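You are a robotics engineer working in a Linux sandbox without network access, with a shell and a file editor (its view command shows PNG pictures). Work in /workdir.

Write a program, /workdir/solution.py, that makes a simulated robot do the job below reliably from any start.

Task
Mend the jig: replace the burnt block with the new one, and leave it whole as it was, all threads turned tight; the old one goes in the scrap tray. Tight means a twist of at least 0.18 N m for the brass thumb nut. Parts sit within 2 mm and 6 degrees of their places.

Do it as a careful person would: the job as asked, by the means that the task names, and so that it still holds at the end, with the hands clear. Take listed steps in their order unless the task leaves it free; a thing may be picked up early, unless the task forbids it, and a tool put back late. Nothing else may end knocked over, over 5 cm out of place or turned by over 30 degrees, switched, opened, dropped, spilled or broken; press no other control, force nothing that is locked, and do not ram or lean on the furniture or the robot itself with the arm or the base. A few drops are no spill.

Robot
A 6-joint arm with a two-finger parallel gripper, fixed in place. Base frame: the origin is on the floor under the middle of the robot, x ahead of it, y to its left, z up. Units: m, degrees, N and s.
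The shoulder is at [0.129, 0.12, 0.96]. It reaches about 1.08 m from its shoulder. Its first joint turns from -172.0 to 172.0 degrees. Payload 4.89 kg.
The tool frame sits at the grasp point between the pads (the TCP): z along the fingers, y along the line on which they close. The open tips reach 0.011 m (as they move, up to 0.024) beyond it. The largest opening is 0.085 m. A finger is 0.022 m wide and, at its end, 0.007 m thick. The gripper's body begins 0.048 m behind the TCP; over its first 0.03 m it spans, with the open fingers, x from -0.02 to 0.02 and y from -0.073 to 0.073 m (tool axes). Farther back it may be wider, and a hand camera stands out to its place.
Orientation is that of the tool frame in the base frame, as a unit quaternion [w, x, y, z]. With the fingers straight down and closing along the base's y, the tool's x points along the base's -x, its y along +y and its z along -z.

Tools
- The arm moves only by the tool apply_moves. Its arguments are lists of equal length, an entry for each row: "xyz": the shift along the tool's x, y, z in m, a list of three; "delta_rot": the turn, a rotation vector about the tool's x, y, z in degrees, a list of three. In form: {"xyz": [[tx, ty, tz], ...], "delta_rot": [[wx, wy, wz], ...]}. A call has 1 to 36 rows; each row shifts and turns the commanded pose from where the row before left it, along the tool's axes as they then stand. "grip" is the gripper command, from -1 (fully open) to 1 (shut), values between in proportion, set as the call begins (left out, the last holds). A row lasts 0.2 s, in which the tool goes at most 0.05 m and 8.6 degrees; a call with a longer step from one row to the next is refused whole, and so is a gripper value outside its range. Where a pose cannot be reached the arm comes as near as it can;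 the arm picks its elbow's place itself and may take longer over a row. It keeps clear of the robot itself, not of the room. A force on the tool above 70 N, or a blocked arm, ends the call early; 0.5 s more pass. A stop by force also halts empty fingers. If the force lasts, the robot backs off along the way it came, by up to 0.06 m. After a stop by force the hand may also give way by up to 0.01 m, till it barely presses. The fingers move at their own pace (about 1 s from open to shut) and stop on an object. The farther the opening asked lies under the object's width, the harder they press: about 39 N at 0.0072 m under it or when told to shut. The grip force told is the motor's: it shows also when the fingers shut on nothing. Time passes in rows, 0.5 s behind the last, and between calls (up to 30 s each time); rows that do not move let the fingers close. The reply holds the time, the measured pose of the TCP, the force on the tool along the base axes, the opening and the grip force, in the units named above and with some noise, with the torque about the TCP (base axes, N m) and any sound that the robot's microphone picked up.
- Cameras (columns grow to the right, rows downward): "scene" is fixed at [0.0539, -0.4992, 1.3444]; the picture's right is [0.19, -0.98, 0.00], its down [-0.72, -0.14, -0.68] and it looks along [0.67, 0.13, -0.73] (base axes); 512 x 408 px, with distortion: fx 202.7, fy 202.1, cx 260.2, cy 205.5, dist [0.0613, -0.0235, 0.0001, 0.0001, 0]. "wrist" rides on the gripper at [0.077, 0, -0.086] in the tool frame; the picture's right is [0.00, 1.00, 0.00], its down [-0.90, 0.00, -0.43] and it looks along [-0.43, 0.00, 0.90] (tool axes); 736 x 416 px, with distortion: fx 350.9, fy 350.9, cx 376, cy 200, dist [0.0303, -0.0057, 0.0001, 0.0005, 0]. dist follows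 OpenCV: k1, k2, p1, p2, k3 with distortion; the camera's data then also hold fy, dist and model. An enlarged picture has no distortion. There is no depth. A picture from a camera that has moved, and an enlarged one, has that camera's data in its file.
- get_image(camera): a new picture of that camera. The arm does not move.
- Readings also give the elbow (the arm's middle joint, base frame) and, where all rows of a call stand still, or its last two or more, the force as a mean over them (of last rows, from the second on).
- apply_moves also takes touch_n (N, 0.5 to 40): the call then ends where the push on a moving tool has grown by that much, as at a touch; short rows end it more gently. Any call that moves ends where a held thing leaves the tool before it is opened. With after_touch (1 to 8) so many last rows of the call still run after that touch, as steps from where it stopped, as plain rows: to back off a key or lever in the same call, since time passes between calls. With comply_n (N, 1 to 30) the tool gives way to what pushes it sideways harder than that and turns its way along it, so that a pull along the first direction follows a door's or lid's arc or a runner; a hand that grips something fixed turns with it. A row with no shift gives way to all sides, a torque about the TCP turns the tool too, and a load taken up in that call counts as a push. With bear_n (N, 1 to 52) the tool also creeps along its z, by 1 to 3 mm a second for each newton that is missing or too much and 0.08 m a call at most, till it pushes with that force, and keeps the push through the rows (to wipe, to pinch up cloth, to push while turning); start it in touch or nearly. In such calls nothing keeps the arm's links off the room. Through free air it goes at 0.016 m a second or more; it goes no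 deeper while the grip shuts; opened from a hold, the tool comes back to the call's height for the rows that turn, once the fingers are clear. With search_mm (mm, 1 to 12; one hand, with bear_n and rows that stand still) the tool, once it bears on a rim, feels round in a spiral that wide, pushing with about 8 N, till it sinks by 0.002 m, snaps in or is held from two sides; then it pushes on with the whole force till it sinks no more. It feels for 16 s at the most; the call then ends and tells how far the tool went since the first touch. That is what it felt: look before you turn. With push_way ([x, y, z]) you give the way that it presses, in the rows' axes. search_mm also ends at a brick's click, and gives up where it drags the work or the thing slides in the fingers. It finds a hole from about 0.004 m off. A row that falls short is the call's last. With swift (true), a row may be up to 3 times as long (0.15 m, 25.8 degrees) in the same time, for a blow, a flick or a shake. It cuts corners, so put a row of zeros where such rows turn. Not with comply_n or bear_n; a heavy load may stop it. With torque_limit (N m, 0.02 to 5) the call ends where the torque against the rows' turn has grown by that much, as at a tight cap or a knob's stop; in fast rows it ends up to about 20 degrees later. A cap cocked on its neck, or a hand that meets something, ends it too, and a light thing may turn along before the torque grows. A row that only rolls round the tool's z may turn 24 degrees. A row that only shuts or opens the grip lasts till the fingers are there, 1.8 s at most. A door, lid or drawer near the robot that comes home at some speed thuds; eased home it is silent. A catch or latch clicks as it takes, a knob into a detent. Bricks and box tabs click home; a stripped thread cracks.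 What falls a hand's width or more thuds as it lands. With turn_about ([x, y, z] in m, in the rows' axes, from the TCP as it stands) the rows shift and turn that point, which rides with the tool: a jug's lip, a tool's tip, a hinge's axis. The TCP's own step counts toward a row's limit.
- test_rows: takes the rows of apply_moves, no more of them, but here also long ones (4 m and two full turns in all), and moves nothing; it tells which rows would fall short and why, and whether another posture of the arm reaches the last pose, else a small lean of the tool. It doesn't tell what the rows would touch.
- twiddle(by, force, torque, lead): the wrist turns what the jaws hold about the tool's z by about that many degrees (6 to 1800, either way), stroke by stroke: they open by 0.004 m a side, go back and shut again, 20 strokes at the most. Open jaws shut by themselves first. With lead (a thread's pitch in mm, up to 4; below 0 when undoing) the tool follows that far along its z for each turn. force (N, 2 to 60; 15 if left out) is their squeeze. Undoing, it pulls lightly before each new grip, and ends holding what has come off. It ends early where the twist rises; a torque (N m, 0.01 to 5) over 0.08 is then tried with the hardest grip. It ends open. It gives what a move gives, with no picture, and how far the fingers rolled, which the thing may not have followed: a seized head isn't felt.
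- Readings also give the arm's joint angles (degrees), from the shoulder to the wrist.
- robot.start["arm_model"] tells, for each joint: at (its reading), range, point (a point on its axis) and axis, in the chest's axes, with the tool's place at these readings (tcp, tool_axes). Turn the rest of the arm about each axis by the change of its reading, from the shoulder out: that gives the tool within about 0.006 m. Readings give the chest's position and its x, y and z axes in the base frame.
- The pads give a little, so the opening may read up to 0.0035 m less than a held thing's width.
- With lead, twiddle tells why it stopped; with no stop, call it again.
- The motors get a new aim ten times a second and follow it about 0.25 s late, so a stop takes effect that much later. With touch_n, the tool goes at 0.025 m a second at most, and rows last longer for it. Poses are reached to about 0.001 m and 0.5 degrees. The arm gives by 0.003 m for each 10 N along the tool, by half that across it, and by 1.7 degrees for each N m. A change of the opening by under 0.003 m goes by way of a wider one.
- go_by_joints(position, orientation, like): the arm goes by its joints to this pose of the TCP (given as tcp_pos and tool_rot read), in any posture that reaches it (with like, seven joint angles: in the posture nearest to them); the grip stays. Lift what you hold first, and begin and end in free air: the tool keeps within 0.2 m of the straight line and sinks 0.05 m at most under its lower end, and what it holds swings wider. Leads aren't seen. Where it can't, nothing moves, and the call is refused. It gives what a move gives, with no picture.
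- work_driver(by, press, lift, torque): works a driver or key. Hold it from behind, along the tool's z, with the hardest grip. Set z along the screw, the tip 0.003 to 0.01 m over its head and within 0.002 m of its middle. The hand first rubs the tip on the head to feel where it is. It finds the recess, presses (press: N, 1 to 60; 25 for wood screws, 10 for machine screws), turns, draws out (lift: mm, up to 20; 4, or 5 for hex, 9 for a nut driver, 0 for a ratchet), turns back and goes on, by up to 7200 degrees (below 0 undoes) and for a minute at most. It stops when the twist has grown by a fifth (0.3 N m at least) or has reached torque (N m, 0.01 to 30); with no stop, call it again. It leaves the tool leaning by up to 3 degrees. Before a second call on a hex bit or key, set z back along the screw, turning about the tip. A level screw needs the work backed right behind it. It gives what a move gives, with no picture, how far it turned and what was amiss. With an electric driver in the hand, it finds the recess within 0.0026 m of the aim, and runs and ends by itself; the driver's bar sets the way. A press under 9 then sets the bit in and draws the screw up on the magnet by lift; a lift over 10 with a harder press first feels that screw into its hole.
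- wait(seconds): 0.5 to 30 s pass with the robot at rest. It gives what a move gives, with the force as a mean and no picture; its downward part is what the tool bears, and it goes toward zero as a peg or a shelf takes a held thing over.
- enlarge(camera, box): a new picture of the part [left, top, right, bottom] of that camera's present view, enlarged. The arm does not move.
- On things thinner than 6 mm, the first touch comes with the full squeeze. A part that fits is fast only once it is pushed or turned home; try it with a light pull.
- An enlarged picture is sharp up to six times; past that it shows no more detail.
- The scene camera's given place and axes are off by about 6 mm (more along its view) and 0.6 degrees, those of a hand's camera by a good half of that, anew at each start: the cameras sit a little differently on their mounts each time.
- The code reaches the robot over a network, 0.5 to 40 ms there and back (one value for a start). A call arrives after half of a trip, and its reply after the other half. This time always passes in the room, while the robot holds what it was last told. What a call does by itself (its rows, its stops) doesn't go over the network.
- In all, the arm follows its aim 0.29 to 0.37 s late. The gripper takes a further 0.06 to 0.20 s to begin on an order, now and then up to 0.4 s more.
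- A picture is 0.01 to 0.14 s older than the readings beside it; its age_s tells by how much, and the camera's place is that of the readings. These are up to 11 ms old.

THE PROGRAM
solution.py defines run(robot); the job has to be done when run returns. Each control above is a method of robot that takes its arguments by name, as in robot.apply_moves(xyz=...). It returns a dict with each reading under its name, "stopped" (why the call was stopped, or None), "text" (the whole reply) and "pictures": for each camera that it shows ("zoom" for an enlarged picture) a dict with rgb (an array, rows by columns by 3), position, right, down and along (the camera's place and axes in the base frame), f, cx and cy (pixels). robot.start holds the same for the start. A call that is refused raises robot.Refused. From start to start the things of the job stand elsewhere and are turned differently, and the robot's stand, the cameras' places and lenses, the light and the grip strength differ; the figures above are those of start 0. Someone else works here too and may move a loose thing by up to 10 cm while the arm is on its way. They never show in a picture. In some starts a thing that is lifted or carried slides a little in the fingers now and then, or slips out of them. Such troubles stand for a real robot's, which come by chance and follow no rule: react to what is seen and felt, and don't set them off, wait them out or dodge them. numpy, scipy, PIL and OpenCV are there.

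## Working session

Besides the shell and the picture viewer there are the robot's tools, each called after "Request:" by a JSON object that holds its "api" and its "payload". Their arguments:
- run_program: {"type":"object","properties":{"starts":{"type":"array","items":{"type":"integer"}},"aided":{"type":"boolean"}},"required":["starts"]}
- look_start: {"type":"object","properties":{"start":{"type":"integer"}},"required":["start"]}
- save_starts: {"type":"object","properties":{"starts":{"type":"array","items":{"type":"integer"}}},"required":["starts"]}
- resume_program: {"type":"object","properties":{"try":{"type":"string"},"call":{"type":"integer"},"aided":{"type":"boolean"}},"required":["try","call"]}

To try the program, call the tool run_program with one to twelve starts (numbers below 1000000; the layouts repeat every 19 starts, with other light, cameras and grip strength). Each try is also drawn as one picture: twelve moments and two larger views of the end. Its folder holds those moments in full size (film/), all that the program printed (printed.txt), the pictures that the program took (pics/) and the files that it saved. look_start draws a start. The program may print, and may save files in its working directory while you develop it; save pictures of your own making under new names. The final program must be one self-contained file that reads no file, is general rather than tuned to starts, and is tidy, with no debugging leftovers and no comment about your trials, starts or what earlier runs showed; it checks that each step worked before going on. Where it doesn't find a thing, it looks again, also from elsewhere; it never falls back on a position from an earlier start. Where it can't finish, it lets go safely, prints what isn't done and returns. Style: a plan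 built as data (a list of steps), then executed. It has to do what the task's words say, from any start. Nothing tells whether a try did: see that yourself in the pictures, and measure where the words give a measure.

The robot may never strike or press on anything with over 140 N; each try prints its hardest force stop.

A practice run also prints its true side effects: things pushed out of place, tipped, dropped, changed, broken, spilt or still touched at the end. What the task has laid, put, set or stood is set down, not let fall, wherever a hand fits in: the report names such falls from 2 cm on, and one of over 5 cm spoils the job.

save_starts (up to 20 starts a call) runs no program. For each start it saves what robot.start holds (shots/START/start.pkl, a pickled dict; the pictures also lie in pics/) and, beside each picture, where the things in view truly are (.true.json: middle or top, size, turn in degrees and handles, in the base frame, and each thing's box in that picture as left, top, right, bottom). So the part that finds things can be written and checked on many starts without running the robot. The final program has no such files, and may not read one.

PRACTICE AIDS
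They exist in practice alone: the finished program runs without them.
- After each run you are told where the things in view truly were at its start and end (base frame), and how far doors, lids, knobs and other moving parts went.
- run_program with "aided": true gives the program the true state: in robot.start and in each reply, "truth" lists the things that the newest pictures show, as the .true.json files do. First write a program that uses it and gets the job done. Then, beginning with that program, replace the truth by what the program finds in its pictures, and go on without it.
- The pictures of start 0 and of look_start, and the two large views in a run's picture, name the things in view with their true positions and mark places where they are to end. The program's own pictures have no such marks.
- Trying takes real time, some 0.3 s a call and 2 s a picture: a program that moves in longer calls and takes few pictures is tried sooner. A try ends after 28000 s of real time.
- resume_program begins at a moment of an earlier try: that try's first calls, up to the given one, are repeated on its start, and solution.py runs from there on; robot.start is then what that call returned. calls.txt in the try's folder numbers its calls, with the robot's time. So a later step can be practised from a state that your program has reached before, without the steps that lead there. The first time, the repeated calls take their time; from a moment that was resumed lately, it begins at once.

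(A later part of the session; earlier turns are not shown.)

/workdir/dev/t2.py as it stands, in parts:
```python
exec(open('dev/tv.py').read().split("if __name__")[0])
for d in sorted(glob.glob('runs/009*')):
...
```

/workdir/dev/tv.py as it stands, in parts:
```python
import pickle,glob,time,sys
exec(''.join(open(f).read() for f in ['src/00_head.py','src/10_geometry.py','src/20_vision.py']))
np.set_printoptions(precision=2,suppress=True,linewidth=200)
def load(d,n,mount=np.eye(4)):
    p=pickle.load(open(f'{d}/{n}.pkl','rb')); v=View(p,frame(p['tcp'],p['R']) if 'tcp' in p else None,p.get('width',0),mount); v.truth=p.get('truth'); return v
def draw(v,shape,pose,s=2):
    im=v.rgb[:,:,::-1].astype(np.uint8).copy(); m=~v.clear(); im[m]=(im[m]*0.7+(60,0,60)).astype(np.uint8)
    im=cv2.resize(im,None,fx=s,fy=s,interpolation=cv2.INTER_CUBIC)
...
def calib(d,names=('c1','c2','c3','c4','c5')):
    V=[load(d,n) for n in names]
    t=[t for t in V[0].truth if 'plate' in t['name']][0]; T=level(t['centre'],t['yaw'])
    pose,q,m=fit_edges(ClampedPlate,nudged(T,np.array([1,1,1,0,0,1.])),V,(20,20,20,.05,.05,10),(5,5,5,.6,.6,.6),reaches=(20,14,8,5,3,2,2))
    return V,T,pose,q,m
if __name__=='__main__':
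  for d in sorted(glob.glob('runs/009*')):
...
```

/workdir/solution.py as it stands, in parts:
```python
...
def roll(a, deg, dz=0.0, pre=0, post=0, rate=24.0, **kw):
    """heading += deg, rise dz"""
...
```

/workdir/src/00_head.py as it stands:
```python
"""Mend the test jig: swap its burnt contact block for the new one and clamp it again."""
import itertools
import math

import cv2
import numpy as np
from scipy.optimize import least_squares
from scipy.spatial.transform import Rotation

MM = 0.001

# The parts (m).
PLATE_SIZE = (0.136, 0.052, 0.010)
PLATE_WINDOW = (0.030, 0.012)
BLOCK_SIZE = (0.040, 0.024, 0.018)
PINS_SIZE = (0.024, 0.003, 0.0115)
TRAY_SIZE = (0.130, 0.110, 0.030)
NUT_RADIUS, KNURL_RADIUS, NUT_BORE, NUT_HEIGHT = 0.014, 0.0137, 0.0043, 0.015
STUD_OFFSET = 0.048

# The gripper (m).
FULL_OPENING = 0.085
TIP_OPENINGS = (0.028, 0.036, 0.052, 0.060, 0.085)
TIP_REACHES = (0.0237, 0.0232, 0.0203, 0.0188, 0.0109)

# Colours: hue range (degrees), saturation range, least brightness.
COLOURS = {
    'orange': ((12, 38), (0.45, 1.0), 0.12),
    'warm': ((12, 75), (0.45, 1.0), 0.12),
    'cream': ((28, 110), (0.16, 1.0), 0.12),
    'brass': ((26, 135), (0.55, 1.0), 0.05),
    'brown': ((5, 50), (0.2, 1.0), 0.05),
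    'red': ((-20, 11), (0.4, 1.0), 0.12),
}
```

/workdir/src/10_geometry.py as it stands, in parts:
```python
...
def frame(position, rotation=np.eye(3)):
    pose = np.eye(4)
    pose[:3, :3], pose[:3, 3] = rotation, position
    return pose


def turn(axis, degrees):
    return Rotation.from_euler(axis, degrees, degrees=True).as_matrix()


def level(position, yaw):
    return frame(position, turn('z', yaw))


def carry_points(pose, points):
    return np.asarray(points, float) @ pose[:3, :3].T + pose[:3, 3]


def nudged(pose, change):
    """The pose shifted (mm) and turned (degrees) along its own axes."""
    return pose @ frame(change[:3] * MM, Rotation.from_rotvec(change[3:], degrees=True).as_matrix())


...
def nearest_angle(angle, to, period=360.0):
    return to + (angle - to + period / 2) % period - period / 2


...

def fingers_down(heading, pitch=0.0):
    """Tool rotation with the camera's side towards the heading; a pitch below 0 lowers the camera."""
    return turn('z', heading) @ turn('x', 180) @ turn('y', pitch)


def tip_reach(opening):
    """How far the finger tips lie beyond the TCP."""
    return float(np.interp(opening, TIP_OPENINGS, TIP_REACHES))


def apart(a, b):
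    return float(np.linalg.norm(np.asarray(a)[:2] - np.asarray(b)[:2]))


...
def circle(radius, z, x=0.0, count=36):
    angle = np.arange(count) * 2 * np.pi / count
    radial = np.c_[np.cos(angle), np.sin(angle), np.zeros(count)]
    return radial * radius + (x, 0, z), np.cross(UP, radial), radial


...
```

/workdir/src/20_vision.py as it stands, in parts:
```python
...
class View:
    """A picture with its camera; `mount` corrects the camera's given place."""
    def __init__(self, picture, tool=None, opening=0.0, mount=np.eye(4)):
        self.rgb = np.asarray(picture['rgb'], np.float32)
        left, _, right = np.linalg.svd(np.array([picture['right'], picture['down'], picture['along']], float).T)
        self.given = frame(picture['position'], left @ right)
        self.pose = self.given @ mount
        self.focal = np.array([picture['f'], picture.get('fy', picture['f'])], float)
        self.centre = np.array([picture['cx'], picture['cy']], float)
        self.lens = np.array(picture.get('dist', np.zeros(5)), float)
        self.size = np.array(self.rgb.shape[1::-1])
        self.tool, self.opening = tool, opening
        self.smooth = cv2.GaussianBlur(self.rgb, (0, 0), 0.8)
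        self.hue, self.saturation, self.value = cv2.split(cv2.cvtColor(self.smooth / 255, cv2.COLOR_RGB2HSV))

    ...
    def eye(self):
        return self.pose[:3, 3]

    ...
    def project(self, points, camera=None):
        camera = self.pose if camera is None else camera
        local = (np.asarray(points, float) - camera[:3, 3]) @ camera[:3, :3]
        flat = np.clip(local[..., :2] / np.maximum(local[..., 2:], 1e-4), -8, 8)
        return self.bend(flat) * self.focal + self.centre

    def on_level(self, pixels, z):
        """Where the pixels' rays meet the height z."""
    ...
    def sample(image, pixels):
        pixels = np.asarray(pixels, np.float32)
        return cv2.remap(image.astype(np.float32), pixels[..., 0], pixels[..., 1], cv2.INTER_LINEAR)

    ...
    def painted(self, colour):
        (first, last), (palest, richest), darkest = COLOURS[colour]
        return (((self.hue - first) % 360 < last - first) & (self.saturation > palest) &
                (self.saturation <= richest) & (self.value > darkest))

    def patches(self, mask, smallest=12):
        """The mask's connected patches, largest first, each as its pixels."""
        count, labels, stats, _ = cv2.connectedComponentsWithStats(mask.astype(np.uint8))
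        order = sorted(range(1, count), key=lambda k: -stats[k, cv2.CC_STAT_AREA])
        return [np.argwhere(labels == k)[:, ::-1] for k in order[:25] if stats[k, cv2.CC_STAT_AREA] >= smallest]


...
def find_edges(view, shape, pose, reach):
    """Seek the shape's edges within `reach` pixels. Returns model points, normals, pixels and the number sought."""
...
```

```bash
cd /workdir; python3 - <<'E'
import pickle,json,glob,numpy as np
for s in range(19):
    d=pickle.load(open(f'shots/{s}/start.pkl','rb'))
    t=json.load(open(glob.glob(f'shots/{s}/**/*scene.true.json',recursive=True)[0]))['things']
    g=lambda n:[x for x in t if n in x['name']]
    p=g('plate'); n=g('new'); tr=g('tray')
    am=d['arm_model']
    print(s,np.round(d['tcp_pos'],2),d['joint angles'][0],d['joint angles'][6],round(d['chest position'][2],2),am['point'][0][:2],'P',p and (p[0]['centre'][:2],p[0]['yaw']),'N',n and (n[0]['centre'][:2],n[0]['yaw']),'T',tr and tr[0]['top'][:2], np.round(d['pictures']['scene']['position'],2))
E
```

```text
0 [ 0.53 -0.11  1.01] -29.8 -29.8 0.96 [0.06, 0.0] P ([0.65, -0.61], 180.0) N ([0.507, -0.483], -163.0) T [0.463, -0.743] [ 0.05 -0.5   1.34]
1 [ 0.21 -0.52  1.06] -88.0 -88.0 0.96 [0.06, 0.0] P ([0.7, -0.56], 180.0) N ([0.678, -0.427], -108.0) T [0.402, -0.604] [ 0.05 -0.65  1.34]
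2 [ 0.34 -0.29  1.11] -64.9 -64.9 0.96 [0.06, 0.0] P ([0.7, -0.51], 180.0) N ([0.669, -0.386], 41.0) T [0.428, -0.646] [ 0.05 -0.65  1.35]
3 [0.55 0.19 1.02] 6.8 6.8 0.96 [0.06, 0.0] P ([0.785, 0.205], -135.0) N ([0.893, 0.15], 111.0) T [0.614, 0.031] [0.22 0.5  1.34]
4 [ 0.53 -0.22  1.04] -40.3 -40.3 0.96 [0.06, 0.0] P ([0.65, -0.56], 180.0) N ([0.454, -0.553], -138.0) T [0.388, -0.656] [ 0.4  -0.5   1.34]
5 [ 0.2  -0.44  1.1 ] -89.7 -89.7 0.96 [0.06, 0.0] P ([0.65, -0.51], 180.0) N ([0.411, -0.593], -137.0) T [0.296, -0.572] [ 0.05 -0.65  1.34]
6 [0.3  0.36 1.05] 38.3 38.2 0.96 [0.06, 0.0] P ([0.82, 0.24], -135.0) N ([0.74, 0.107], 51.0) T [0.66, -0.016] [0.22 0.65 1.5 ]
7 [ 0.29 -0.53  1.07] -80.5 -80.5 0.96 [0.06, 0.0] P ([0.6, -0.56], 180.0) N ([0.522, -0.636], -124.0) T [0.354, -0.526] [ 0.4  -0.65  1.34]
8 [ 0.31 -0.33  1.06] -71.0 -71.1 0.96 [0.06, 0.0] P ([0.65, -0.51], 180.0) N ([0.519, -0.374], 96.0) T [0.472, -0.591] [ 0.05 -0.5   1.5 ]
9 [ 0.12 -0.42  1.02] -100.3 -100.3 0.96 [0.06, 0.0] P ([0.6, -0.56], 180.0) N ([0.604, -0.68], 76.0) T [0.303, -0.649] [ 0.4  -0.65  1.34]
10 [0.55 0.32 1.1 ] 19.6 19.6 0.96 [0.06, 0.0] P ([0.82, 0.17], -135.0) N ([0.755, 0.027], -131.0) T [0.611, -0.092] [0.22 0.65 1.34]
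11 [ 0.36 -0.31  1.11] -64.5 -64.6 0.96 [0.06, 0.0] P ([0.75, -0.51], 180.0) N ([0.614, -0.46], -81.0) T [0.481, -0.563] [ 0.05 -0.65  1.5 ]
12 [ 0.56 -0.23  1.04] -39.3 -39.3 0.96 [0.06, 0.0] P ([0.65, -0.61], 180.0) N ([0.495, -0.626], 59.0) T [0.355, -0.711] [ 0.22 -0.5   1.5 ]
13 [0.53 0.19 1.07] 6.3 6.3 0.96 [0.06, 0.0] P ([0.785, 0.134], -135.0) N ([0.723, 0.224], -50.0) T [0.687, -0.118] [0.22 0.65 1.35]
14 [ 0.12 -0.45  1.07] -99.1 -99.1 0.96 [0.06, 0.0] P ([0.6, -0.61], 180.0) N ([0.375, -0.676], -55.0) T [0.434, -0.49] [ 0.4  -0.65  1.5 ]
15 [ 0.22 -0.58  1.09] -87.6 -87.6 0.96 [0.06, 0.0] P ([0.65, -0.56], 180.0) N ([0.476, -0.659], -133.0) T [0.482, -0.466] [ 0.4  -0.65  1.5 ]
16 [ 0.34 -0.48  1.11] -73.7 -73.7 0.96 [0.06, 0.0] P ([0.65, -0.56], 180.0) N ([0.476, -0.627], 122.0) T [0.365, -0.61] [ 0.05 -0.65  1.34]
17 [ 0.4  -0.4   1.11] -64.1 -64.1 0.96 [0.06, 0.0] P ([0.6, -0.51], 180.0) N ([0.545, -0.417], 64.0) T [0.26, -0.587] [ 0.05 -0.5   1.34]
18 [ 0.52 -0.14  1.08] -33.2 -33.2 0.96 [0.06, 0.0] P ([0.65, -0.56], 180.0) N ([0.642, -0.398], 99.0) T [0.448, -0.616] [ 0.05 -0.65  1.34]
```

```bash
cd /workdir; cat > dev/t3.py <<'E'
exec(open('dev/tv.py').read().split("if __name__")[0])
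import json
COLOURS['bench']=((150,200),(0.3,1.0),0.12)
for s in range(19):
    d=pickle.load(open(f'shots/{s}/start.pkl','rb'))
    t=json.load(open(glob.glob(f'shots/{s}/**/*scene.true.json',recursive=True)[0]))['things']
    J=np.array([x for x in t if 'plate' in x['name']][0]['centre'])
    v=View(d['pictures']['scene']); out=[]
    bench=v.painted('bench')
    for px in v.patches(v.painted('warm'),12):
        P=v.on_level(px,0.80)[:,:2].astype(np.float32)
        (c,(a,b),ang)=cv2.minAreaRect(P)
        if np.hypot(*c)>1.3: continue
        ring=circle(0.11,0.75,count=36)[0]+(c[0],c[1],0)
        fr=v.sample(bench,v.project(ring)[None])[0].mean()
        e=apart(c,J)
        if max(a,b)>0.04 or e<0.05: out.append('%s%.0fx%.0f r%.2f e%.0f'%('*' if e<0.05 else '',max(a,b)*1e3,min(a,b)*1e3,fr,e*1e3))
    print(s,' | '.join(out[:7]))
E
python3 dev/t3.py
```

```text
0 *156x56 r0.84 e6 | 98x22 r0.45 e232 | 92x10 r0.36 e393
1 *156x54 r0.83 e9 | 72x10 r0.55 e278
2 *155x55 r0.83 e12 | 54x10 r0.55 e227
3 *131x69 r0.86 e8 | 96x40 r0.51 e216 | 143x42 r0.22 e455 | 107x24 r0.30 e371
4 *138x51 r1.00 e11 | 93x23 r0.56 e217 | 61x24 r0.17 e381 | 98x12 r0.36 e369
5 *146x54 r0.84 e12
6 *128x62 r0.91 e12 | 86x44 r0.55 e234
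7 *136x51 r0.94 e8
8 *147x52 r0.86 e8 | 119x13 r0.28 e417 | 80x16 r0.46 e214 | 66x6 r0.37 e370
9 *134x49 r0.94 e13
10 *126x74 r0.68 e12 | 77x54 r0.54 e264 | 94x27 r0.24 e420
11 *145x55 r0.84 e15
12 *136x50 r1.00 e15 | 112x15 r0.25 e402 | 83x16 r0.56 e239 | 83x7 r0.36 e390
13 *131x75 r0.66 e4 | 85x59 r0.55 e219 | 101x35 r0.22 e369 | 62x6 r0.33 e398 | 46x7 r0.33 e560 | 53x5 r0.33 e471 | 63x9 r0.48 e481
14 *133x47 r1.00 e3 | 107x16 r0.18 e378 | 84x16 r0.56 e245 | 85x8 r0.37 e398
15 *130x46 r1.00 e6 | 86x13 r0.00 e345 | 81x13 r0.56 e228 | 58x6 r0.31 e364
16 *152x56 r0.83 e22
17 *148x53 r0.79 e6 | 65x14 r0.54 e290
18 *156x55 r0.81 e8 | 62x14 r0.44 e231
```

```bash
cd /workdir; cat > src/30_arm.py <<'E'
# ---------------------------------------------------------------- the arm

class Trouble(Exception):
    """A step did not go as it should."""


class Arm:
    """Sends poses to the robot as rows, and keeps track of the pose that it has asked for (`aim`)."""

    def __init__(self, robot):
        self.robot = robot
        self.read(robot.start)
        self.aim = self.pose.copy()
        self.mount = np.eye(4)
        first_joint = np.array(robot.start['arm_model']['point'][0]) @ np.array(robot.start['chest axes'])
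        self.foot = first_joint + robot.start['chest position']

    def read(self, reply):
        self.reply = reply
        self.pose = frame(reply['tcp_pos'], Rotation.from_quat(np.roll(reply['tool_rot'], -1)).as_matrix())
        self.opening = reply['width']
        self.force = np.array(reply.get('mean force', reply['contact_force']))
        self.torque = np.array(reply['wrist_torque'])

    def neutral(self, position):
        """The heading at which the wrist is in the middle of its range."""
        return math.degrees(math.atan2(self.foot[1] - position[1], self.foot[0] - position[0]))

    def easiest(self, yaw, position, period=180.0):
        return nearest_angle(yaw, self.neutral(position), period)

    def follow(self, waypoints, opening=None, **options):
        """One row for each waypoint. Returns why the robot stopped short, if it did."""
        if opening is not None:
            options['grip'] = float(np.clip(1 - 2 * opening / FULL_OPENING, -1, 1))
        for first in range(0, len(waypoints), MOST_ROWS):
            shifts, turns = [], []
            for waypoint in waypoints[first:first + MOST_ROWS]:
                step = np.linalg.inv(self.aim) @ waypoint
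                shifts.append(np.round(step[:3, 3], 4))
                turns.append(np.round(Rotation.from_matrix(step[:3, :3]).as_rotvec(degrees=True), 1))
                self.aim = nudged(self.aim, np.r_[shifts[-1] / MM, turns[-1]])
            self.read(self.robot.apply_moves(xyz=np.array(shifts).tolist(), delta_rot=np.array(turns).tolist(), **options))
            if self.reply['stopped']:
                self.aim = self.pose.copy()
                return self.reply['stopped']
        return None

    def line(self, target, step=0.04):
        """Waypoints straight to the target; the heading changes by way of the wrist's middle."""
        ends = []
        for pose in (self.aim, target):
            heading, lean = heading_and_lean(pose[:3, :3])
            ends.append(np.r_[pose[:3, 3], self.easiest(heading, pose[:3, 3], 360.0), lean])
        ends[1][3] += nearest_angle(self.neutral(ends[1]), self.neutral(ends[0])) - self.neutral(ends[1])
        change = ends[1] - ends[0]
        count = math.ceil(max(np.linalg.norm(change[:3]) / step, np.linalg.norm(change[3:]) / 8.0, 1))
        return [frame(at[:3], fingers_down(at[3], at[4:])) for at in np.linspace(*ends, count + 1)[1:]]

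    def move(self, target, step=0.04, opening=None):
        stop = self.follow(self.line(target, step), opening)
        if stop:
            raise Trouble(f'the arm was stopped: {stop}')

    def rest(self):
        self.read(self.robot.wait(seconds=0.5))

    def look(self, box=None):
        """A picture from the hand's camera once the arm is at rest, or an enlarged part of it."""
        self.rest()
        if box is None:
            picture = self.robot.get_image(camera='wrist')['pictures']['wrist']
        else:
            picture = self.robot.enlarge(camera='wrist', box=box)['pictures']['zoom']
        return View(picture, self.pose, self.opening, self.mount)


E
python3 - <<'E'
import re
s=open('/workdir/src/10_geometry.py').read()
a=s.index('def fingers_down'); b=s.index('def tip_reach')
s=s[:a]+'''def fingers_down(heading, lean=(0.0, 0.0)):
    """Tool rotation with the camera's side towards the heading, leaning about the tool's x and y.

    A lean below 0 about y lowers the camera."""
    return turn('z', heading) @ turn('x', 180) @ Rotation.from_rotvec([*lean, 0], degrees=True).as_matrix()


def heading_and_lean(rotation):
    x, y, z, w = Rotation.from_matrix(turn('x', 180) @ rotation).as_quat()
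    heading = -2 * math.degrees(math.atan2(z, w))
    return heading, Rotation.from_matrix(fingers_down(heading).T @ rotation).as_rotvec(degrees=True)[:2]


'''+s[b:]
open('/workdir/src/10_geometry.py','w').write(s)
s=open('/workdir/src/00_head.py').read()
s=s.replace("# Colours:","MOST_ROWS = 36\n\n# Colours:").replace("TIP_REACHES = (0.0237, 0.0232, 0.0203, 0.0188, 0.0109)\n\n","TIP_REACHES = (0.0237, 0.0232, 0.0203, 0.0188, 0.0109)\n")
open('/workdir/src/00_head.py','w').write(s)
E
cat > dev/hooks0.py <<'E'

import pickle
np.set_printoptions(precision=2, suppress=True, linewidth=200)
def things(o):
    tr = o['truth']
    return tr['things'] if isinstance(tr, dict) else tr
def get(o, name):
    return [t for t in things(o) if name in t['name']]
def mvec(m): return np.r_[m[:3,3]*1000,Rotation.from_matrix(m[:3,:3]).as_rotvec(degrees=True)]
def snap(a, n, box=None):
    a.rest()
    p = a.robot.get_image(camera='wrist') if box is None else a.robot.enlarge(camera='wrist', box=box)
    d = dict(list(p['pictures'].values())[0]); d.update(tcp=a.pose[:3,3], R=a.pose[:3,:3], truth=things(p) if 'truth' in p else None, width=a.opening, aim=a.aim)
    pickle.dump(d, open(n + '.pkl', 'wb')); return p
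E
cat > dev/e8.py <<'E'
def run(robot):
    a = Arm(robot); s = robot.start
    pl = get(s, 'plate')[0]; J = level(pl['centre'], pl['yaw']); h = pl['yaw']
    def at(n, p, hh, lean=(0, 0)):
        a.move(frame(carry_points(J, p), fingers_down(h + hh, lean))); snap(a, n)
    at('o1', (0.15, -0.08, 0.2), -90)
    at('k0', (0.0, 0, 0.12), 0)
    at('k1', (0.0, -0.06, 0.06), -90)
    at('k2', (0.0, 0.0, 0.05), -90, (0, -28))
    at('k3', (0.0, 0.0, 0.05), -90, (0, 20))
    at('k4', (0.0, 0.02, 0.06), -90)
    at('k5', (0.01, 0.06, 0.08), 0)
    at('k6', (0.01, -0.06, 0.08), 0)
    at('k7', (0.0, 0, 0.07), 0, (0, -28))
    at('k8', (0.0, 0.0, 0.05), 90, (0, -28))
    at('k9', (0.0, 0.0, 0.05), 90)
    for rows in ([[0.001,0,0.001]], [[0.03,0,0.0]]):
        try:
            robot.apply_moves(xyz=rows, delta_rot=[[0,0,20]]); print('ok', rows)
        except robot.Refused as e: print('refused', rows, str(e)[:150])
E
cat src/00* src/10* src/20* src/30* dev/hooks0.py dev/e8.py > solution.py; python3 -c "
exec(open('solution.py').read())
for h,l in ((30,(3,-20)),(-170,(0,0)),(181,(10,25))): print(heading_and_lean(fingers_down(h,l)))
print(fingers_down(180))"
```

```text
(29.999999999999996, array([  3., -20.]))
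(-170.0, array([0., 0.]))
(-179.0, array([10., 25.]))
[[-1.  0.  0.]
 [ 0.  1.  0.]
 [ 0.  0. -1.]]
```

Request:
{"api": "run_program", "payload": {"starts": [0,1,3,4,6,7,9,10,11,14], "aided": true}}

```text
start 0: the program ran to its end; ended at 36 s after 35 calls; force stops 0; side effects: none; picture: runs/010_start0/film.png
truly, at the start (base frame, m): orange clamp plate middle [0.65, -0.61, 0.797], turned 180.0 degrees; new block middle [0.507, -0.483, 0.765], turned -163.0 degrees; brass thumb nut middle [0.698, -0.61, 0.81], turned -180.0 degrees; brass thumb nut middle [0.602, -0.61, 0.81], turned -180.0 degrees; scrap tray top [0.463, -0.743, 0.754], turned -177.0 degrees
truly, at the end (base frame, m): orange clamp plate middle [0.65, -0.61, 0.797], turned 180.0 degrees; new block middle [0.507, -0.483, 0.765], turned -163.0 degrees; brass thumb nut middle [0.698, -0.61, 0.81], turned -180.0 degrees; brass thumb nut middle [0.602, -0.61, 0.81], turned -180.0 degrees; burnt block middle [0.65, -0.61, 0.789], turned 180.0 degrees; scrap tray top [0.463, -0.743, 0.754], turned -177.0 degrees; scrap tray middle [0.463, -0.743, 0.765], turned -177.0 degrees; test jig leaflet middle [0.992, -0.725, 0.883], turned 179.0 degrees
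ok [[0.001, 0, 0.001]]
refused [[0.03, 0, 0.0]] row 1 steps farther than a row can; nothing moved

start 1: the program ran to its end; ended at 36 s after 35 calls; force stops 0; side effects: none; picture: runs/010_start1/film.png
truly, at the start (base frame, m): orange clamp plate middle [0.7, -0.56, 0.797], turned 180.0 degrees; new block middle [0.678, -0.427, 0.765], turned -108.0 degrees; brass thumb nut middle [0.748, -0.56, 0.81], turned -180.0 degrees; brass thumb nut middle [0.652, -0.56, 0.81], turned -180.0 degrees; scrap tray top [0.402, -0.604, 0.754], turned -36.0 degrees; scrap tray middle [0.402, -0.604, 0.765], turned -36.0 degrees
truly, at the end (base frame, m): orange clamp plate middle [0.7, -0.56, 0.797], turned 180.0 degrees; new block middle [0.678, -0.427, 0.765], turned -108.0 degrees; brass thumb nut middle [0.748, -0.56, 0.81], turned -180.0 degrees; brass thumb nut middle [0.652, -0.56, 0.81], turned -180.0 degrees; burnt block middle [0.7, -0.56, 0.789], turned 180.0 degrees; scrap tray top [0.402, -0.604, 0.754], turned -36.0 degrees; scrap tray middle [0.402, -0.604, 0.765], turned -36.0 degrees; test jig leaflet middle [1.103, -0.632, 0.883], turned -179.0 degrees
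ok [[0.001, 0, 0.001]]
refused [[0.03, 0, 0.0]] row 1 steps farther than a row can; nothing moved

start 3: the program ran to its end; ended at 35 s after 35 calls; force stops 0; side effects: none; picture: runs/010_start3/film.png
truly, at the start (base frame, m): orange clamp plate middle [0.785, 0.205, 0.797], turned -135.0 degrees; new block middle [0.893, 0.15, 0.765], turned 111.0 degrees; brass thumb nut middle [0.819, 0.239, 0.81], turned -135.0 degrees; brass thumb nut middle [0.751, 0.171, 0.81], turned -135.0 degrees; burnt block middle [0.785, 0.205, 0.789], turned -135.0 degrees; scrap tray top [0.614, 0.031, 0.754], turned 106.0 degrees; scrap tray middle [0.614, 0.031, 0.765], turned 106.0 degrees
truly, at the end (base frame, m): orange clamp plate middle [0.785, 0.205, 0.797], turned -135.0 degrees; new block middle [0.893, 0.15, 0.765], turned 111.0 degrees; brass thumb nut middle [0.819, 0.239, 0.81], turned -135.0 degrees; brass thumb nut middle [0.751, 0.171, 0.81], turned -135.0 degrees; burnt block middle [0.785, 0.205, 0.789], turned -135.0 degrees; scrap tray top [0.614, 0.031, 0.754], turned 106.0 degrees; scrap tray middle [0.614, 0.031, 0.765], turned 106.0 degrees; test jig leaflet middle [1.074, 0.383, 0.883], turned -140.0 degrees
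ok [[0.001, 0, 0.001]]
refused [[0.03, 0, 0.0]] row 1 steps farther than a row can; nothing moved

start 4: the program ran to its end; ended at 36 s after 35 calls; force stops 0; side effects: none; picture: runs/010_start4/film.png
truly, at the start (base frame, m): orange clamp plate middle [0.65, -0.56, 0.797], turned 180.0 degrees; new block middle [0.454, -0.553, 0.765], turned -138.0 degrees; brass thumb nut middle [0.698, -0.56, 0.81], turned -180.0 degrees; brass thumb nut middle [0.602, -0.56, 0.81], turned -180.0 degrees; burnt block middle [0.65, -0.56, 0.789], turned 180.0 degrees; scrap tray top [0.388, -0.656, 0.754], turned 175.0 degrees
truly, at the end (base frame, m): orange clamp plate middle [0.65, -0.56, 0.797], turned 180.0 degrees; new block middle [0.454, -0.553, 0.765], turned -138.0 degrees; brass thumb nut middle [0.698, -0.56, 0.81], turned -180.0 degrees; brass thumb nut middle [0.602, -0.56, 0.81], turned -180.0 degrees; burnt block middle [0.65, -0.56, 0.789], turned 180.0 degrees; scrap tray top [0.388, -0.656, 0.754], turned 175.0 degrees; scrap tray middle [0.388, -0.656, 0.765], turned 175.0 degrees; test jig leaflet middle [0.988, -0.7, 0.883], turned 179.0 degrees
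ok [[0.001, 0, 0.001]]
refused [[0.03, 0, 0.0]] row 1 steps farther than a row can; nothing moved

start 6: the program ran to its end; ended at 36 s after 35 calls; force stops 0; side effects: none; picture: runs/010_start6/film.png
truly, at the start (base frame, m): orange clamp plate middle [0.82, 0.24, 0.797], turned -135.0 degrees; new block middle [0.74, 0.107, 0.765], turned 51.0 degrees; brass thumb nut middle [0.854, 0.274, 0.81], turned -135.0 degrees; brass thumb nut middle [0.786, 0.206, 0.81], turned -135.0 degrees; scrap tray top [0.66, -0.016, 0.754], turned -99.0 degrees
truly, at the end (base frame, m): orange clamp plate middle [0.82, 0.24, 0.797], turned -135.0 degrees; new block middle [0.74, 0.107, 0.765], turned 51.0 degrees; brass thumb nut middle [0.854, 0.274, 0.81], turned -135.0 degrees; brass thumb nut middle [0.786, 0.206, 0.81], turned -135.0 degrees; burnt block middle [0.82, 0.24, 0.789], turned -135.0 degrees; scrap tray top [0.66, -0.016, 0.754], turned -99.0 degrees; scrap tray middle [0.66, -0.016, 0.765], turned -99.0 degrees; test jig leaflet middle [1.141, 0.451, 0.883], turned -130.0 degrees
ok [[0.001, 0, 0.001]]
refused [[0.03, 0, 0.0]] row 1 steps farther than a row can; nothing moved

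start 7: the program ran to its end; ended at 38 s after 35 calls; force stops 0; side effects: none; picture: runs/010_start7/film.png
truly, at the start (base frame, m): orange clamp plate middle [0.6, -0.56, 0.797], turned 180.0 degrees; new block middle [0.522, -0.636, 0.765], turned -124.0 degrees; brass thumb nut middle [0.648, -0.56, 0.81], turned -180.0 degrees; brass thumb nut middle [0.552, -0.56, 0.81], turned -180.0 degrees; burnt block middle [0.6, -0.56, 0.789], turned 180.0 degrees; scrap tray top [0.354, -0.526, 0.754], turned 127.0 degrees; scrap tray middle [0.354, -0.526, 0.765], turned 127.0 degrees
truly, at the end (base frame, m): orange clamp plate middle [0.6, -0.56, 0.797], turned 180.0 degrees; new block middle [0.522, -0.636, 0.765], turned -124.0 degrees; brass thumb nut middle [0.648, -0.56, 0.81], turned -180.0 degrees; brass thumb nut middle [0.552, -0.56, 0.81], turned -180.0 degrees; burnt block middle [0.6, -0.56, 0.789], turned 180.0 degrees; scrap tray top [0.354, -0.526, 0.754], turned 127.0 degrees; scrap tray middle [0.354, -0.526, 0.765], turned 127.0 degrees; test jig leaflet middle [0.977, -0.65, 0.883], turned 178.0 degrees
ok [[0.001, 0, 0.001]]
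refused [[0.03, 0, 0.0]] row 1 steps farther than a row can; nothing moved

start 9: the program ran to its end; ended at 38 s after 35 calls; force stops 0; side effects: none; picture: runs/010_start9/film.png
truly, at the start (base frame, m): orange clamp plate middle [0.6, -0.56, 0.797], turned 180.0 degrees; new block middle [0.604, -0.68, 0.765], turned 76.0 degrees; brass thumb nut middle [0.648, -0.56, 0.81], turned -180.0 degrees; brass thumb nut middle [0.552, -0.56, 0.81], turned -180.0 degrees; burnt block middle [0.6, -0.56, 0.789], turned 180.0 degrees; scrap tray top [0.303, -0.649, 0.754], turned 154.0 degrees; scrap tray middle [0.303, -0.649, 0.765], turned 154.0 degrees
truly, at the end (base frame, m): orange clamp plate middle [0.6, -0.56, 0.797], turned 180.0 degrees; new block middle [0.604, -0.68, 0.765], turned 76.0 degrees; brass thumb nut middle [0.648, -0.56, 0.81], turned -180.0 degrees; brass thumb nut middle [0.552, -0.56, 0.81], turned -180.0 degrees; burnt block middle [0.6, -0.56, 0.789], turned 180.0 degrees; scrap tray top [0.303, -0.649, 0.754], turned 154.0 degrees; scrap tray middle [0.303, -0.649, 0.765], turned 154.0 degrees; test jig leaflet middle [0.99, -0.687, 0.883], turned 177.0 degrees
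ok [[0.001, 0, 0.001]]
refused [[0.03, 0, 0.0]] row 1 steps farther than a row can; nothing moved

start 10: the program ran to its end; ended at 36 s after 35 calls; force stops 0; side effects: none; picture: runs/010_start10/film.png
truly, at the start (base frame, m): orange clamp plate middle [0.82, 0.17, 0.797], turned -135.0 degrees; new block middle [0.755, 0.027, 0.765], turned -131.0 degrees; brass thumb nut middle [0.854, 0.204, 0.81], turned -135.0 degrees; brass thumb nut middle [0.786, 0.136, 0.81], turned -135.0 degrees; burnt block middle [0.82, 0.17, 0.789], turned -135.0 degrees; scrap tray top [0.611, -0.092, 0.754], turned -142.0 degrees
truly, at the end (base frame, m): orange clamp plate middle [0.82, 0.17, 0.797], turned -135.0 degrees; new block middle [0.755, 0.027, 0.765], turned -131.0 degrees; brass thumb nut middle [0.854, 0.204, 0.81], turned -135.0 degrees; brass thumb nut middle [0.786, 0.136, 0.81], turned -135.0 degrees; burnt block middle [0.82, 0.17, 0.789], turned -135.0 degrees; scrap tray top [0.611, -0.092, 0.754], turned -142.0 degrees; scrap tray middle [0.611, -0.092, 0.765], turned -142.0 degrees; test jig leaflet middle [1.172, 0.372, 0.883], turned -133.0 degrees
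ok [[0.001, 0, 0.001]]
refused [[0.03, 0, 0.0]] row 1 steps farther than a row can; nothing moved

start 11: the program ran to its end; ended at 36 s after 35 calls; force stops 0; side effects: none; picture: runs/010_start11/film.png
truly, at the start (base frame, m): orange clamp plate middle [0.75, -0.51, 0.797], turned 180.0 degrees; new block middle [0.614, -0.46, 0.765], turned -81.0 degrees; brass thumb nut middle [0.798, -0.51, 0.81], turned -180.0 degrees; brass thumb nut middle [0.702, -0.51, 0.81], turned -180.0 degrees; burnt block middle [0.75, -0.51, 0.789], turned 180.0 degrees; scrap tray top [0.481, -0.563, 0.754], turned -159.0 degrees; scrap tray middle [0.481, -0.563, 0.765], turned -159.0 degrees
truly, at the end (base frame, m): orange clamp plate middle [0.75, -0.51, 0.797], turned 180.0 degrees; new block middle [0.614, -0.46, 0.765], turned -81.0 degrees; brass thumb nut middle [0.798, -0.51, 0.81], turned -180.0 degrees; brass thumb nut middle [0.702, -0.51, 0.81], turned -180.0 degrees; burnt block middle [0.75, -0.51, 0.789], turned 180.0 degrees; scrap tray top [0.481, -0.563, 0.754], turned -159.0 degrees; scrap tray middle [0.481, -0.563, 0.765], turned -159.0 degrees; test jig leaflet middle [1.091, -0.598, 0.883], turned 180.0 degrees
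ok [[0.001, 0, 0.001]]
refused [[0.03, 0, 0.0]] row 1 steps farther than a row can; nothing moved

start 14: the program ran to its end; ended at 37 s after 35 calls; force stops 0; side effects: none; picture: runs/010_start14/film.png
truly, at the start (base frame, m): orange clamp plate middle [0.6, -0.61, 0.797], turned 180.0 degrees; new block middle [0.375, -0.676, 0.765], turned -55.0 degrees; brass thumb nut middle [0.648, -0.61, 0.81], turned -180.0 degrees; brass thumb nut middle [0.552, -0.61, 0.81], turned -180.0 degrees; burnt block middle [0.6, -0.61, 0.789], turned 180.0 degrees; scrap tray top [0.434, -0.49, 0.754], turned 61.0 degrees; scrap tray middle [0.434, -0.49, 0.765], turned 61.0 degrees
truly, at the end (base frame, m): orange clamp plate middle [0.6, -0.61, 0.797], turned 180.0 degrees; new block middle [0.375, -0.676, 0.765], turned -55.0 degrees; brass thumb nut middle [0.648, -0.61, 0.81], turned -180.0 degrees; brass thumb nut middle [0.552, -0.61, 0.81], turned -180.0 degrees; burnt block middle [0.6, -0.61, 0.789], turned 180.0 degrees; scrap tray top [0.434, -0.49, 0.754], turned 61.0 degrees; scrap tray middle [0.434, -0.49, 0.765], turned 61.0 degrees; test jig leaflet middle [0.968, -0.717, 0.883], turned -176.0 degrees
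ok [[0.001, 0, 0.001]]
refused [[0.03, 0, 0.0]] row 1 steps farther than a row can; nothing moved
```

```bash
cd /workdir; cat > dev/t4.py <<'E'
exec(open('dev/tv.py').read().split("if __name__")[0])
E=[];L=[]
sets={'all':'k0 k1 k2 k3 k4 k5 k6 k7 k8 k9','A':'k0 k1 k2 k3 k5 k8','B':'k6 k5 k2 k4 k8'}
for name,ks in sets.items():
  E=[]
  for d in sorted(glob.glob('runs/010*')):
    V,T,pose,q,m=calib(d,ks.split())
    e=mvec(np.linalg.inv(T)@pose)[[0,1,2,5]]; E.append(e)
    if name=='all':
        r=[]
        for v in V:
            pts,n,px,_=find_edges(v,ClampedPlate,pose,2); x=np.sum((v.project(carry_points(pose,pts))-px)*n,1); r.append(np.std(x))
        ct=np.array([mvec(np.linalg.inv(v.tool)@v.given) for v in V])
        L+=[mvec(np.linalg.inv(p['aim'])@frame(p['tcp'],p['R'])) for p in [pickle.load(open(f'{d}/{k}.pkl','rb')) for k in ks.split()]]
        print(d[14:].ljust(2),'err',e,'q %.2f'%q,'mount',mvec(m),'res',np.round(r,1),'cam sd',ct.std(0)[:3])
  print(name,'mean',np.mean(E,0),'sd',np.std(E,0))
print('landing',np.mean(L,0),np.std(L,0))
E
python3 dev/t4.py
```

```text
0  err [-0.5  -0.12 -0.02 -0.1 ] q 0.96 mount [-0.08  1.38 -2.34  0.02 -0.08 -0.18] res [0.3 0.5 0.6 0.3 0.4 0.7 0.5 0.3 0.5 0.3] cam sd [0.31 0.35 0.13]
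1  err [-0.52  0.56 -0.29  0.03] q 0.96 mount [ 1.66 -0.85 -0.81  0.04  0.32 -0.31] res [0.3 0.6 0.5 0.4 0.5 0.7 0.5 0.2 0.5 0.4] cam sd [0.43 0.45 0.21]
10 err [-0.71 -0.05  0.32 -0.05] q 0.93 mount [ -2.44   3.22 -12.65  -0.05  -0.26   0.15] res [0.3 0.5 0.5 0.2 0.3 0.5 0.5 0.3 0.5 0.4] cam sd [0.41 0.49 0.11]
11 err [-0.25  0.16 -0.31 -0.06] q 0.97 mount [ 0.73  1.72  1.76 -0.31  0.48  0.25] res [0.2 0.4 0.6 0.3 0.3 0.5 0.6 0.3 0.4 0.4] cam sd [0.4  0.38 0.18]
14 err [-0.15  0.32  0.   -0.11] q 0.96 mount [ 1.55  4.46 -5.4   0.01 -0.24  0.31] res [0.3 0.4 0.6 0.2 0.3 0.4 0.6 0.3 0.6 0.4] cam sd [0.33 0.3  0.18]
3  err [-0.42 -0.3  -0.34 -0.09] q 0.96 mount [-2.99 -1.2   2.78 -0.08 -0.29  0.36] res [0.2 0.4 0.8 0.2 0.6 0.5 0.5 0.3 0.5 0.3] cam sd [0.33 0.42 0.2 ]
4  err [-0.06  0.34  0.02  0.  ] q 0.88 mount [ 2.46 -0.65  0.8   0.13  0.34  0.01] res [0.4 1.  0.8 0.2 0.4 0.5 0.5 0.4 0.5 0.5] cam sd [0.28 0.39 0.12]
6  err [-0.75 -0.71 -0.15  0.02] q 0.99 mount [ 0.94  2.2  -2.2  -0.07 -0.39 -0.21] res [0.3 0.5 0.5 0.2 0.2 0.3 0.5 0.3 0.4 0.3] cam sd [0.42 0.37 0.27]
7  err [0.25 0.46 0.09 0.06] q 0.95 mount [ 5.18 -2.18 -1.47 -0.33 -0.16  0.12] res [0.3 0.5 0.6 0.2 0.5 0.4 0.7 0.3 0.5 0.3] cam sd [0.4  0.36 0.18]
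9  err [ 0.34  0.26 -0.22 -0.03] q 0.95 mount [-0.55 -0.73 -3.2   0.13  0.49 -0.34] res [0.4 0.5 0.8 0.3 0.5 0.8 0.5 0.3 0.6 0.4] cam sd [0.48 0.31 0.15]
all mean [-0.28  0.09 -0.09 -0.03] sd [0.36 0.37 0.2  0.06]
A mean [-0.26  0.15  0.01 -0.05] sd [0.37 0.43 0.23 0.08]
B mean [-0.33  0.11  0.32 -0.03] sd [0.33 0.39 0.38 0.08]
landing [-0.19  0.19 -0.28  0.17  0.01  0.72] [0.83 0.75 0.78 1.07 0.14 2.88]
```

```bash
cd /workdir; cat > dev/t5.py <<'E'
exec(open('dev/tv.py').read().split("if __name__")[0])
for d in ['runs/010_start0','runs/010_start7','runs/010_start6']:
    for k in 'o1 k0 k1 k2 k3 k4 k5 k6 k7 k8 k9'.split():
        p=pickle.load(open(f'{d}/{k}.pkl','rb')); v=load(d,k)
        print(d[-2:],k,mvec(np.linalg.inv(p['aim'])@v.tool),mvec(np.linalg.inv(v.tool)@v.given), list(p['position']) if k=='k1' else '',list(p['tcp']) if k=='k1' else '')
print(p['right'],p['down'],p['along'],[float(x) for x in p['right']])
E
python3 dev/t5.py; tail -5 runs/010_start7/calls.txt | cut -c1-200
```

```text
t0 o1 [ 1.38  0.07 -0.1  -0.08  0.24 -0.08] [ 76.86   0.43 -85.77 -20.01 -20.03  88.46]  
t0 k0 [-0.1   0.44 -0.2   0.   -0.11  0.11] [ 76.03   0.15 -85.65 -19.95 -19.95  88.42]  
t0 k1 [-0.14 -0.03 -0.3   0.16  0.    0.16] [ 76.9    0.34 -85.8  -20.   -19.9   88.52] [np.float64(0.6508), np.float64(-0.4732), np.float64(0.9431)] [np.float64(0.65), np.float64(-0.5501), np.float64(0.8573)]
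t0 k2 [ 0.6   0.37  0.    0.08 -0.07 -0.02] [ 77.06   0.61 -85.64 -19.95 -20.06  88.46]  
t0 k3 [ 0.2  -0.33 -0.47 -0.09 -0.05  0.07] [ 76.6    0.35 -85.6  -19.99 -19.93  88.51]  
t0 k4 [-0.24 -0.73  0.02  0.    0.16  0.16] [ 76.74   0.48 -85.48 -19.93 -19.92  88.37]  
t0 k5 [-0.25  0.31 -0.18 -0.11  0.11  0.  ] [ 76.37   0.27 -85.65 -20.   -19.99  88.49]  
t0 k6 [ 0.85  0.51 -0.58 -0.11  0.11  0.  ] [ 76.27  -0.13 -85.85 -20.02 -19.98  88.5 ]  
t0 k7 [ 0.53  0.51 -0.91 -0.11 -0.24  0.03] [ 76.2   -0.07 -85.53 -19.86 -19.99  88.47]  
t0 k8 [-2.78  1.3  -2.02  7.43  0.16 13.58] [ 76.78  -0.4  -85.74 -19.9  -20.    88.45]  
t0 k9 [-1.6   1.81 -3.59  0.12  0.07 15.45] [ 76.57  -0.5  -85.91 -19.96 -19.95  88.41]  
t7 o1 [ 1.86  0.08 -0.1   0.    0.16 -0.08] [ 76.64  -0.19 -85.48 -20.07 -19.97  88.2 ]  
t7 k0 [ 0.57  1.56 -0.9   0.   -0.23  0.  ] [ 77.26  -0.4  -85.81 -19.94 -20.01  88.24]  
t7 k1 [-0.13 -0.17 -0.7   0.24 -0.08 -0.32] [ 76.48  -0.43 -85.41 -20.17 -19.93  88.37] [np.float64(0.5993), np.float64(-0.4235), np.float64(0.943)] [np.float64(0.5998), np.float64(-0.5001), np.float64(0.8577)]
t7 k2 [-0.86 -0.07  0.44 -0.12 -0.07 -0.14] [ 76.62  -0.04 -85.63 -20.04 -19.94  88.29]  
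t7 k3 [-0.08 -0.57 -0.26 -0.05 -0.04 -0.17] [ 76.38  -0.19 -85.78 -19.99 -20.03  88.22]  
t7 k4 [-0.04 -0.27 -0.08 -0.16 -0.   -0.16] [ 76.3   -0.44 -85.6  -19.96 -19.97  88.24]  
t7 k5 [ 0.92  0.75 -0.38 -0.23  0.    0.11] [ 76.8   -0.41 -85.7  -20.04 -20.04  88.28]  
t7 k6 [ 1.72  2.25  1.92 -0.23  0.    0.23] [ 77.3   -0.67 -85.3  -20.07 -20.04  88.15]  
t7 k7 [0.76 0.65 0.79 0.03 0.23 0.11] [ 77.42  -0.49 -85.85 -20.1  -19.95  88.31]  
t7 k8 [-0.15 -0.42  0.09  0.09  0.17 -0.09] [ 77.25   0.25 -85.87 -19.96 -19.89  88.26]  
t7 k9 [-0.58 -0.82 -0.39 -0.04  0.07 -0.15] [ 77.02   0.54 -85.59 -19.86 -20.    88.34]  
t6 o1 [ 0.86 -2.06  0.7   0.21 -0.09 -0.08] [ 77.01   0.14 -85.72 -19.98 -19.87  88.4 ]  
t6 k0 [ 1.    0.31 -1.1   0.03 -0.36 -0.03] [ 76.32   0.49 -86.08 -20.   -19.84  88.38]  
t6 k1 [-0.8   0.53 -0.3   0.06 -0.15  0.03] [ 77.49   0.36 -85.7  -19.89 -19.96  88.39] [np.float64(0.7239), np.float64(0.3376), np.float64(0.9428)] [np.float64(0.7785), np.float64(0.2823), np.float64(0.8573)]
t6 k2 [ 0.13  1.31  0.37 -0.11  0.23 -0.03] [ 77.55   0.5  -86.15 -19.91 -19.97  88.45]  
t6 k3 [ 0.63  1.1  -0.85 -0.12  0.13 -0.12] [ 77.32   0.27 -85.41 -20.01 -19.95  88.46]  
t6 k4 [ 1.73  0.32 -0.99  0.04  0.11  0.03] [ 77.16   0.11 -85.66 -20.01 -19.93  88.38]  
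t6 k5 [-0.44 -0.12 -0.39 -0.26  0.02 -0.03] [ 76.68   0.56 -86.07 -20.05 -20.01  88.31]  
t6 k6 [-0.59  1.26 -0.79  0.04 -0.11 -0.13] [ 76.49   0.4  -85.54 -20.04 -19.89  88.47]  
t6 k7 [-1.61  0.73 -1.36  0.1  -0.13 -0.12] [ 76.78   0.22 -85.39 -19.97 -19.93  88.4 ]  
t6 k8 [-0.54 -0.24  0.28  0.1  -0.12  0.09] [ 76.67  -0.37 -85.63 -20.01 -20.02  88.45]  
t6 k9 [-0.19 -0.52 -0.41  0.04 -0.01  0.04] [ 76.51  -0.6  -85.6  -20.09 -20.09  88.42]  
[-0.71 -0.71  0.  ] [-0.64  0.64  0.43] [-0.31  0.31 -0.9 ] [-0.7081, -0.7061, 0.0002]
30 35.0 s get_image
31 36.4 s apply_moves
32 37.5 s wait
33 37.5 s get_image
34 38.3 s apply_moves
```

```bash
cd /workdir; cat > dev/t5.py <<'E'
exec(open('dev/tv.py').read().split("if __name__")[0])
ks='k0 k1 k2 k3 k4 k5 k6 k7 k8 k9'.split()
for d in sorted(glob.glob('runs/010*')):
    V,T,pose,q,m=calib(d,ks)
    A=np.vstack([np.hstack([v.given[:3,:3],np.eye(3)]) for v in V]); b=np.concatenate([v.given[:3,3]-v.tool[:3,3] for v in V])
    x=np.linalg.lstsq(A,b,rcond=None)[0]
    P=[pickle.load(open(f'{d}/{k}.pkl','rb')) for k in ks]
    L=np.array([p['tcp']-p['aim'][:3,3] for p in P[:8]])*1e3
    print(d[14:].ljust(2),'fit err',(pose[:3,3]-T[:3,3])*1e3,'cam-tcp bias',x[3:]*1e3,'cam',x[:3]*1e3,'res %.2f'%np.std((A@x-b)*1e3),'land',L.mean(0),L.std(0), 'short' if np.abs(mvec(np.linalg.inv(P[-1]['aim'])@V[-1].tool)).max()>3 else '')
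E
python3 dev/t5.py
```

```text
0  fit err [ 0.5   0.12 -0.02] cam-tcp bias [ 0.52  0.06 -0.32] cam [  -0.11  -32.32 -110.65] res 0.13 land [-0.26  0.24  0.25] [0.48 0.29 0.28] short
1  fit err [ 0.52 -0.56 -0.29] cam-tcp bias [ 0.49 -0.53 -0.77] cam [  -0.2   -32.17 -111.05] res 0.13 land [ 0.09 -0.32  0.5 ] [0.5  0.66 0.64] short
10 fit err [0.47 0.54 0.32] cam-tcp bias [ 0.12  0.75 -0.08] cam [  -0.09  -32.45 -107.07] res 0.14 land [-0.49 -0.35  0.01] [0.34 0.25 0.22] 
11 fit err [ 0.25 -0.16 -0.31] cam-tcp bias [ 0.26 -0.34 -0.51] cam [   0.05  -32.26 -110.76] res 0.18 land [-0.09 -0.07  0.53] [0.46 0.63 0.31] short
14 fit err [ 0.15 -0.32  0.  ] cam-tcp bias [ 0.09 -0.38 -0.16] cam [   0.12  -32.57 -110.52] res 0.15 land [ 0.22 -0.22  0.31] [0.56 0.85 0.39] 
3  fit err [ 0.08  0.51 -0.34] cam-tcp bias [ 0.34  0.38 -0.38] cam [   0.14  -32.38 -110.74] res 0.15 land [ 0.1   0.45 -0.16] [1.1  0.77 0.69] 
4  fit err [ 0.06 -0.34  0.02] cam-tcp bias [ 0.26 -0.27 -0.1 ] cam [  -0.19  -32.35 -110.57] res 0.17 land [-0.14 -0.01  0.13] [0.92 0.75 0.63] 
6  fit err [ 0.03  1.04 -0.15] cam-tcp bias [-0.13  0.7  -0.48] cam [  -0.11  -32.33 -110.91] res 0.16 land [0.06 0.65 0.77] [0.74 0.67 0.64] 
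7  fit err [-0.25 -0.46  0.09] cam-tcp bias [-0.27 -0.42 -0.5 ] cam [   0.14  -32.24 -110.78] res 0.14 land [-0.57  0.49 -0.09] [0.5  0.97 0.88] 
9  fit err [-0.34 -0.26 -0.22] cam-tcp bias [-0.35 -0.4  -0.41] cam [  -0.14  -32.35 -110.75] res 0.16 land [ 0.29 -0.28  0.16] [0.84 0.64 0.75] 
```

```bash
cd /workdir; python3 - <<'E'
import pickle,numpy as np
for n in ('empty0','empty0w','empty1','empty1w'):
    p=pickle.load(open(f'runs/006_start13/{n}.pkl','rb')); print(n,{k:(v.shape if k=='rgb' else np.round(v,4).tolist() if not isinstance(v,str) else v) for k,v in p.items()})
E
grep -n "enlarge" dev/e4.py | head
```

```text
empty0 {'position': [0.7298, 0.0799, 0.9462], 'right': [-0.706, 0.7082, 0.0043], 'down': [0.6406, 0.6359, 0.4305], 'along': [0.3022, 0.3066, -0.9026], 'f': 350.9, 'cx': 376.0, 'cy': 200.0, 'fy': 350.9, 'dist': [0.0303, -0.0057, 0.0001, 0.0005, 0.0], 'model': 'radial', 'age_s': 0.072, 'rgb': (416, 736, 3)}
empty0w {'position': [0.7298, 0.0799, 0.9461], 'right': [-0.706, 0.7082, 0.0044], 'down': [0.6406, 0.6359, 0.4305], 'along': [0.3021, 0.3067, -0.9025], 'f': 913.9, 'cx': 368.0, 'cy': 259.8, 'age_s': 0.096, 'rgb': (416, 736, 3)}
empty1 {'position': [0.7302, 0.1878, 0.9456], 'right': [0.7016, 0.7125, -0.0009], 'down': [0.6443, -0.6339, 0.4278], 'along': [0.3043, -0.3007, -0.9039], 'f': 350.9, 'cx': 376.0, 'cy': 200.0, 'fy': 350.9, 'dist': [0.0303, -0.0057, 0.0001, 0.0005, 0.0], 'model': 'radial', 'age_s': 0.085, 'rgb': (416, 736, 3)}
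empty1w {'position': [0.7301, 0.1878, 0.9456], 'right': [0.7016, 0.7126, -0.0009], 'down': [0.6444, -0.6339, 0.4278], 'along': [0.3043, -0.3007, -0.9039], 'f': 913.9, 'cx': 368.1, 'cy': 182.0, 'age_s': 0.078, 'rgb': (416, 736, 3)}
6:    def zoom(n): save(n, robot.enlarge(camera='scene', box=[235, 275, 305, 335])['pictures']['zoom'])
54:    save('empty0w', robot.enlarge(camera='wrist', box=[276, 100, 476, 260])['pictures']['zoom'])
56:    save('empty1w', robot.enlarge(camera='wrist', box=[236, 130, 516, 290])['pictures']['zoom'])
```

```bash
cd /workdir; python3 - <<'E'
s=open('src/20_vision.py').read()
s=s.replace("""self.centre = np.array([picture['cx'], picture['cy']], float)""","""self.centre = np.array([picture['cx'], picture['cy']], float) - 0.5""")
open('src/20_vision.py','w').write(s)
t=open('dev/tv.py').read()
t=t.replace("""p=pickle.load(open(f'{d}/{n}.pkl','rb')); v=""","""p=pickle.load(open(f'{d}/{n}.pkl','rb'))
    if 'tcp' in p and 'fixed' not in p: p['position']=p['tcp']+p['R']@np.array([0.077,0,-0.086])
    v=""")
open('dev/tv.py','w').write(t)
E
cat > dev/t4.py <<'E'
exec(open('dev/tv.py').read().split("if __name__")[0])
sets={'all':'k0 k1 k2 k3 k4 k5 k6 k7 k8 k9','A':'k5 k6 k7 k2 k4 k9','B':'k6 k5 k2 k3 k4','C':'o1 k5 k6 k7 k2 k4','D':'k5 k6 k2 k3 k9'}
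for name,ks in sets.items():
  E=[];M=[]
  for d in sorted(glob.glob('runs/010*')):
    V,T,pose,q,m=calib(d,ks.split())
    e=mvec(np.linalg.inv(T)@pose)[[0,1,2,5]]; E.append(e)
    # where does the calibrated camera put the point under the TCP
    M.append(carry_points(np.linalg.inv(V[0].pose)@V[0].tool,[0,0,0.02]))
  M=np.array(M)
  if name=='all': M0=M
  print(name,'mean',np.mean(E,0),'sd',np.std(E,0),'max',np.abs(E).max(0),'tcp-in-cam vs all',np.abs(M-M0).max(0)*1e3)
E
python3 dev/t4.py
```

```text
all mean [-0.05 -0.06  0.36 -0.02] sd [0.17 0.23 0.21 0.08] max [0.4  0.42 0.6  0.13] tcp-in-cam vs all [0. 0. 0.]
A mean [-0.09 -0.11  0.71 -0.02] sd [0.19 0.22 0.43 0.08] max [0.35 0.44 1.38 0.14] tcp-in-cam vs all [0.42 0.84 0.86]
B mean [-0.08 -0.07  0.28 -0.  ] sd [0.24 0.17 0.22 0.12] max [0.51 0.33 0.67 0.21] tcp-in-cam vs all [0.35 0.3  0.38]
C mean [-0.17 -0.07  0.74 -0.06] sd [0.2  0.2  0.39 0.06] max [0.53 0.37 1.26 0.13] tcp-in-cam vs all [0.36 0.58 0.59]
D mean [-0.02 -0.03  0.35 -0.01] sd [0.17 0.24 0.25 0.11] max [0.37 0.46 0.8  0.2 ] tcp-in-cam vs all [0.5  0.37 0.29]
```

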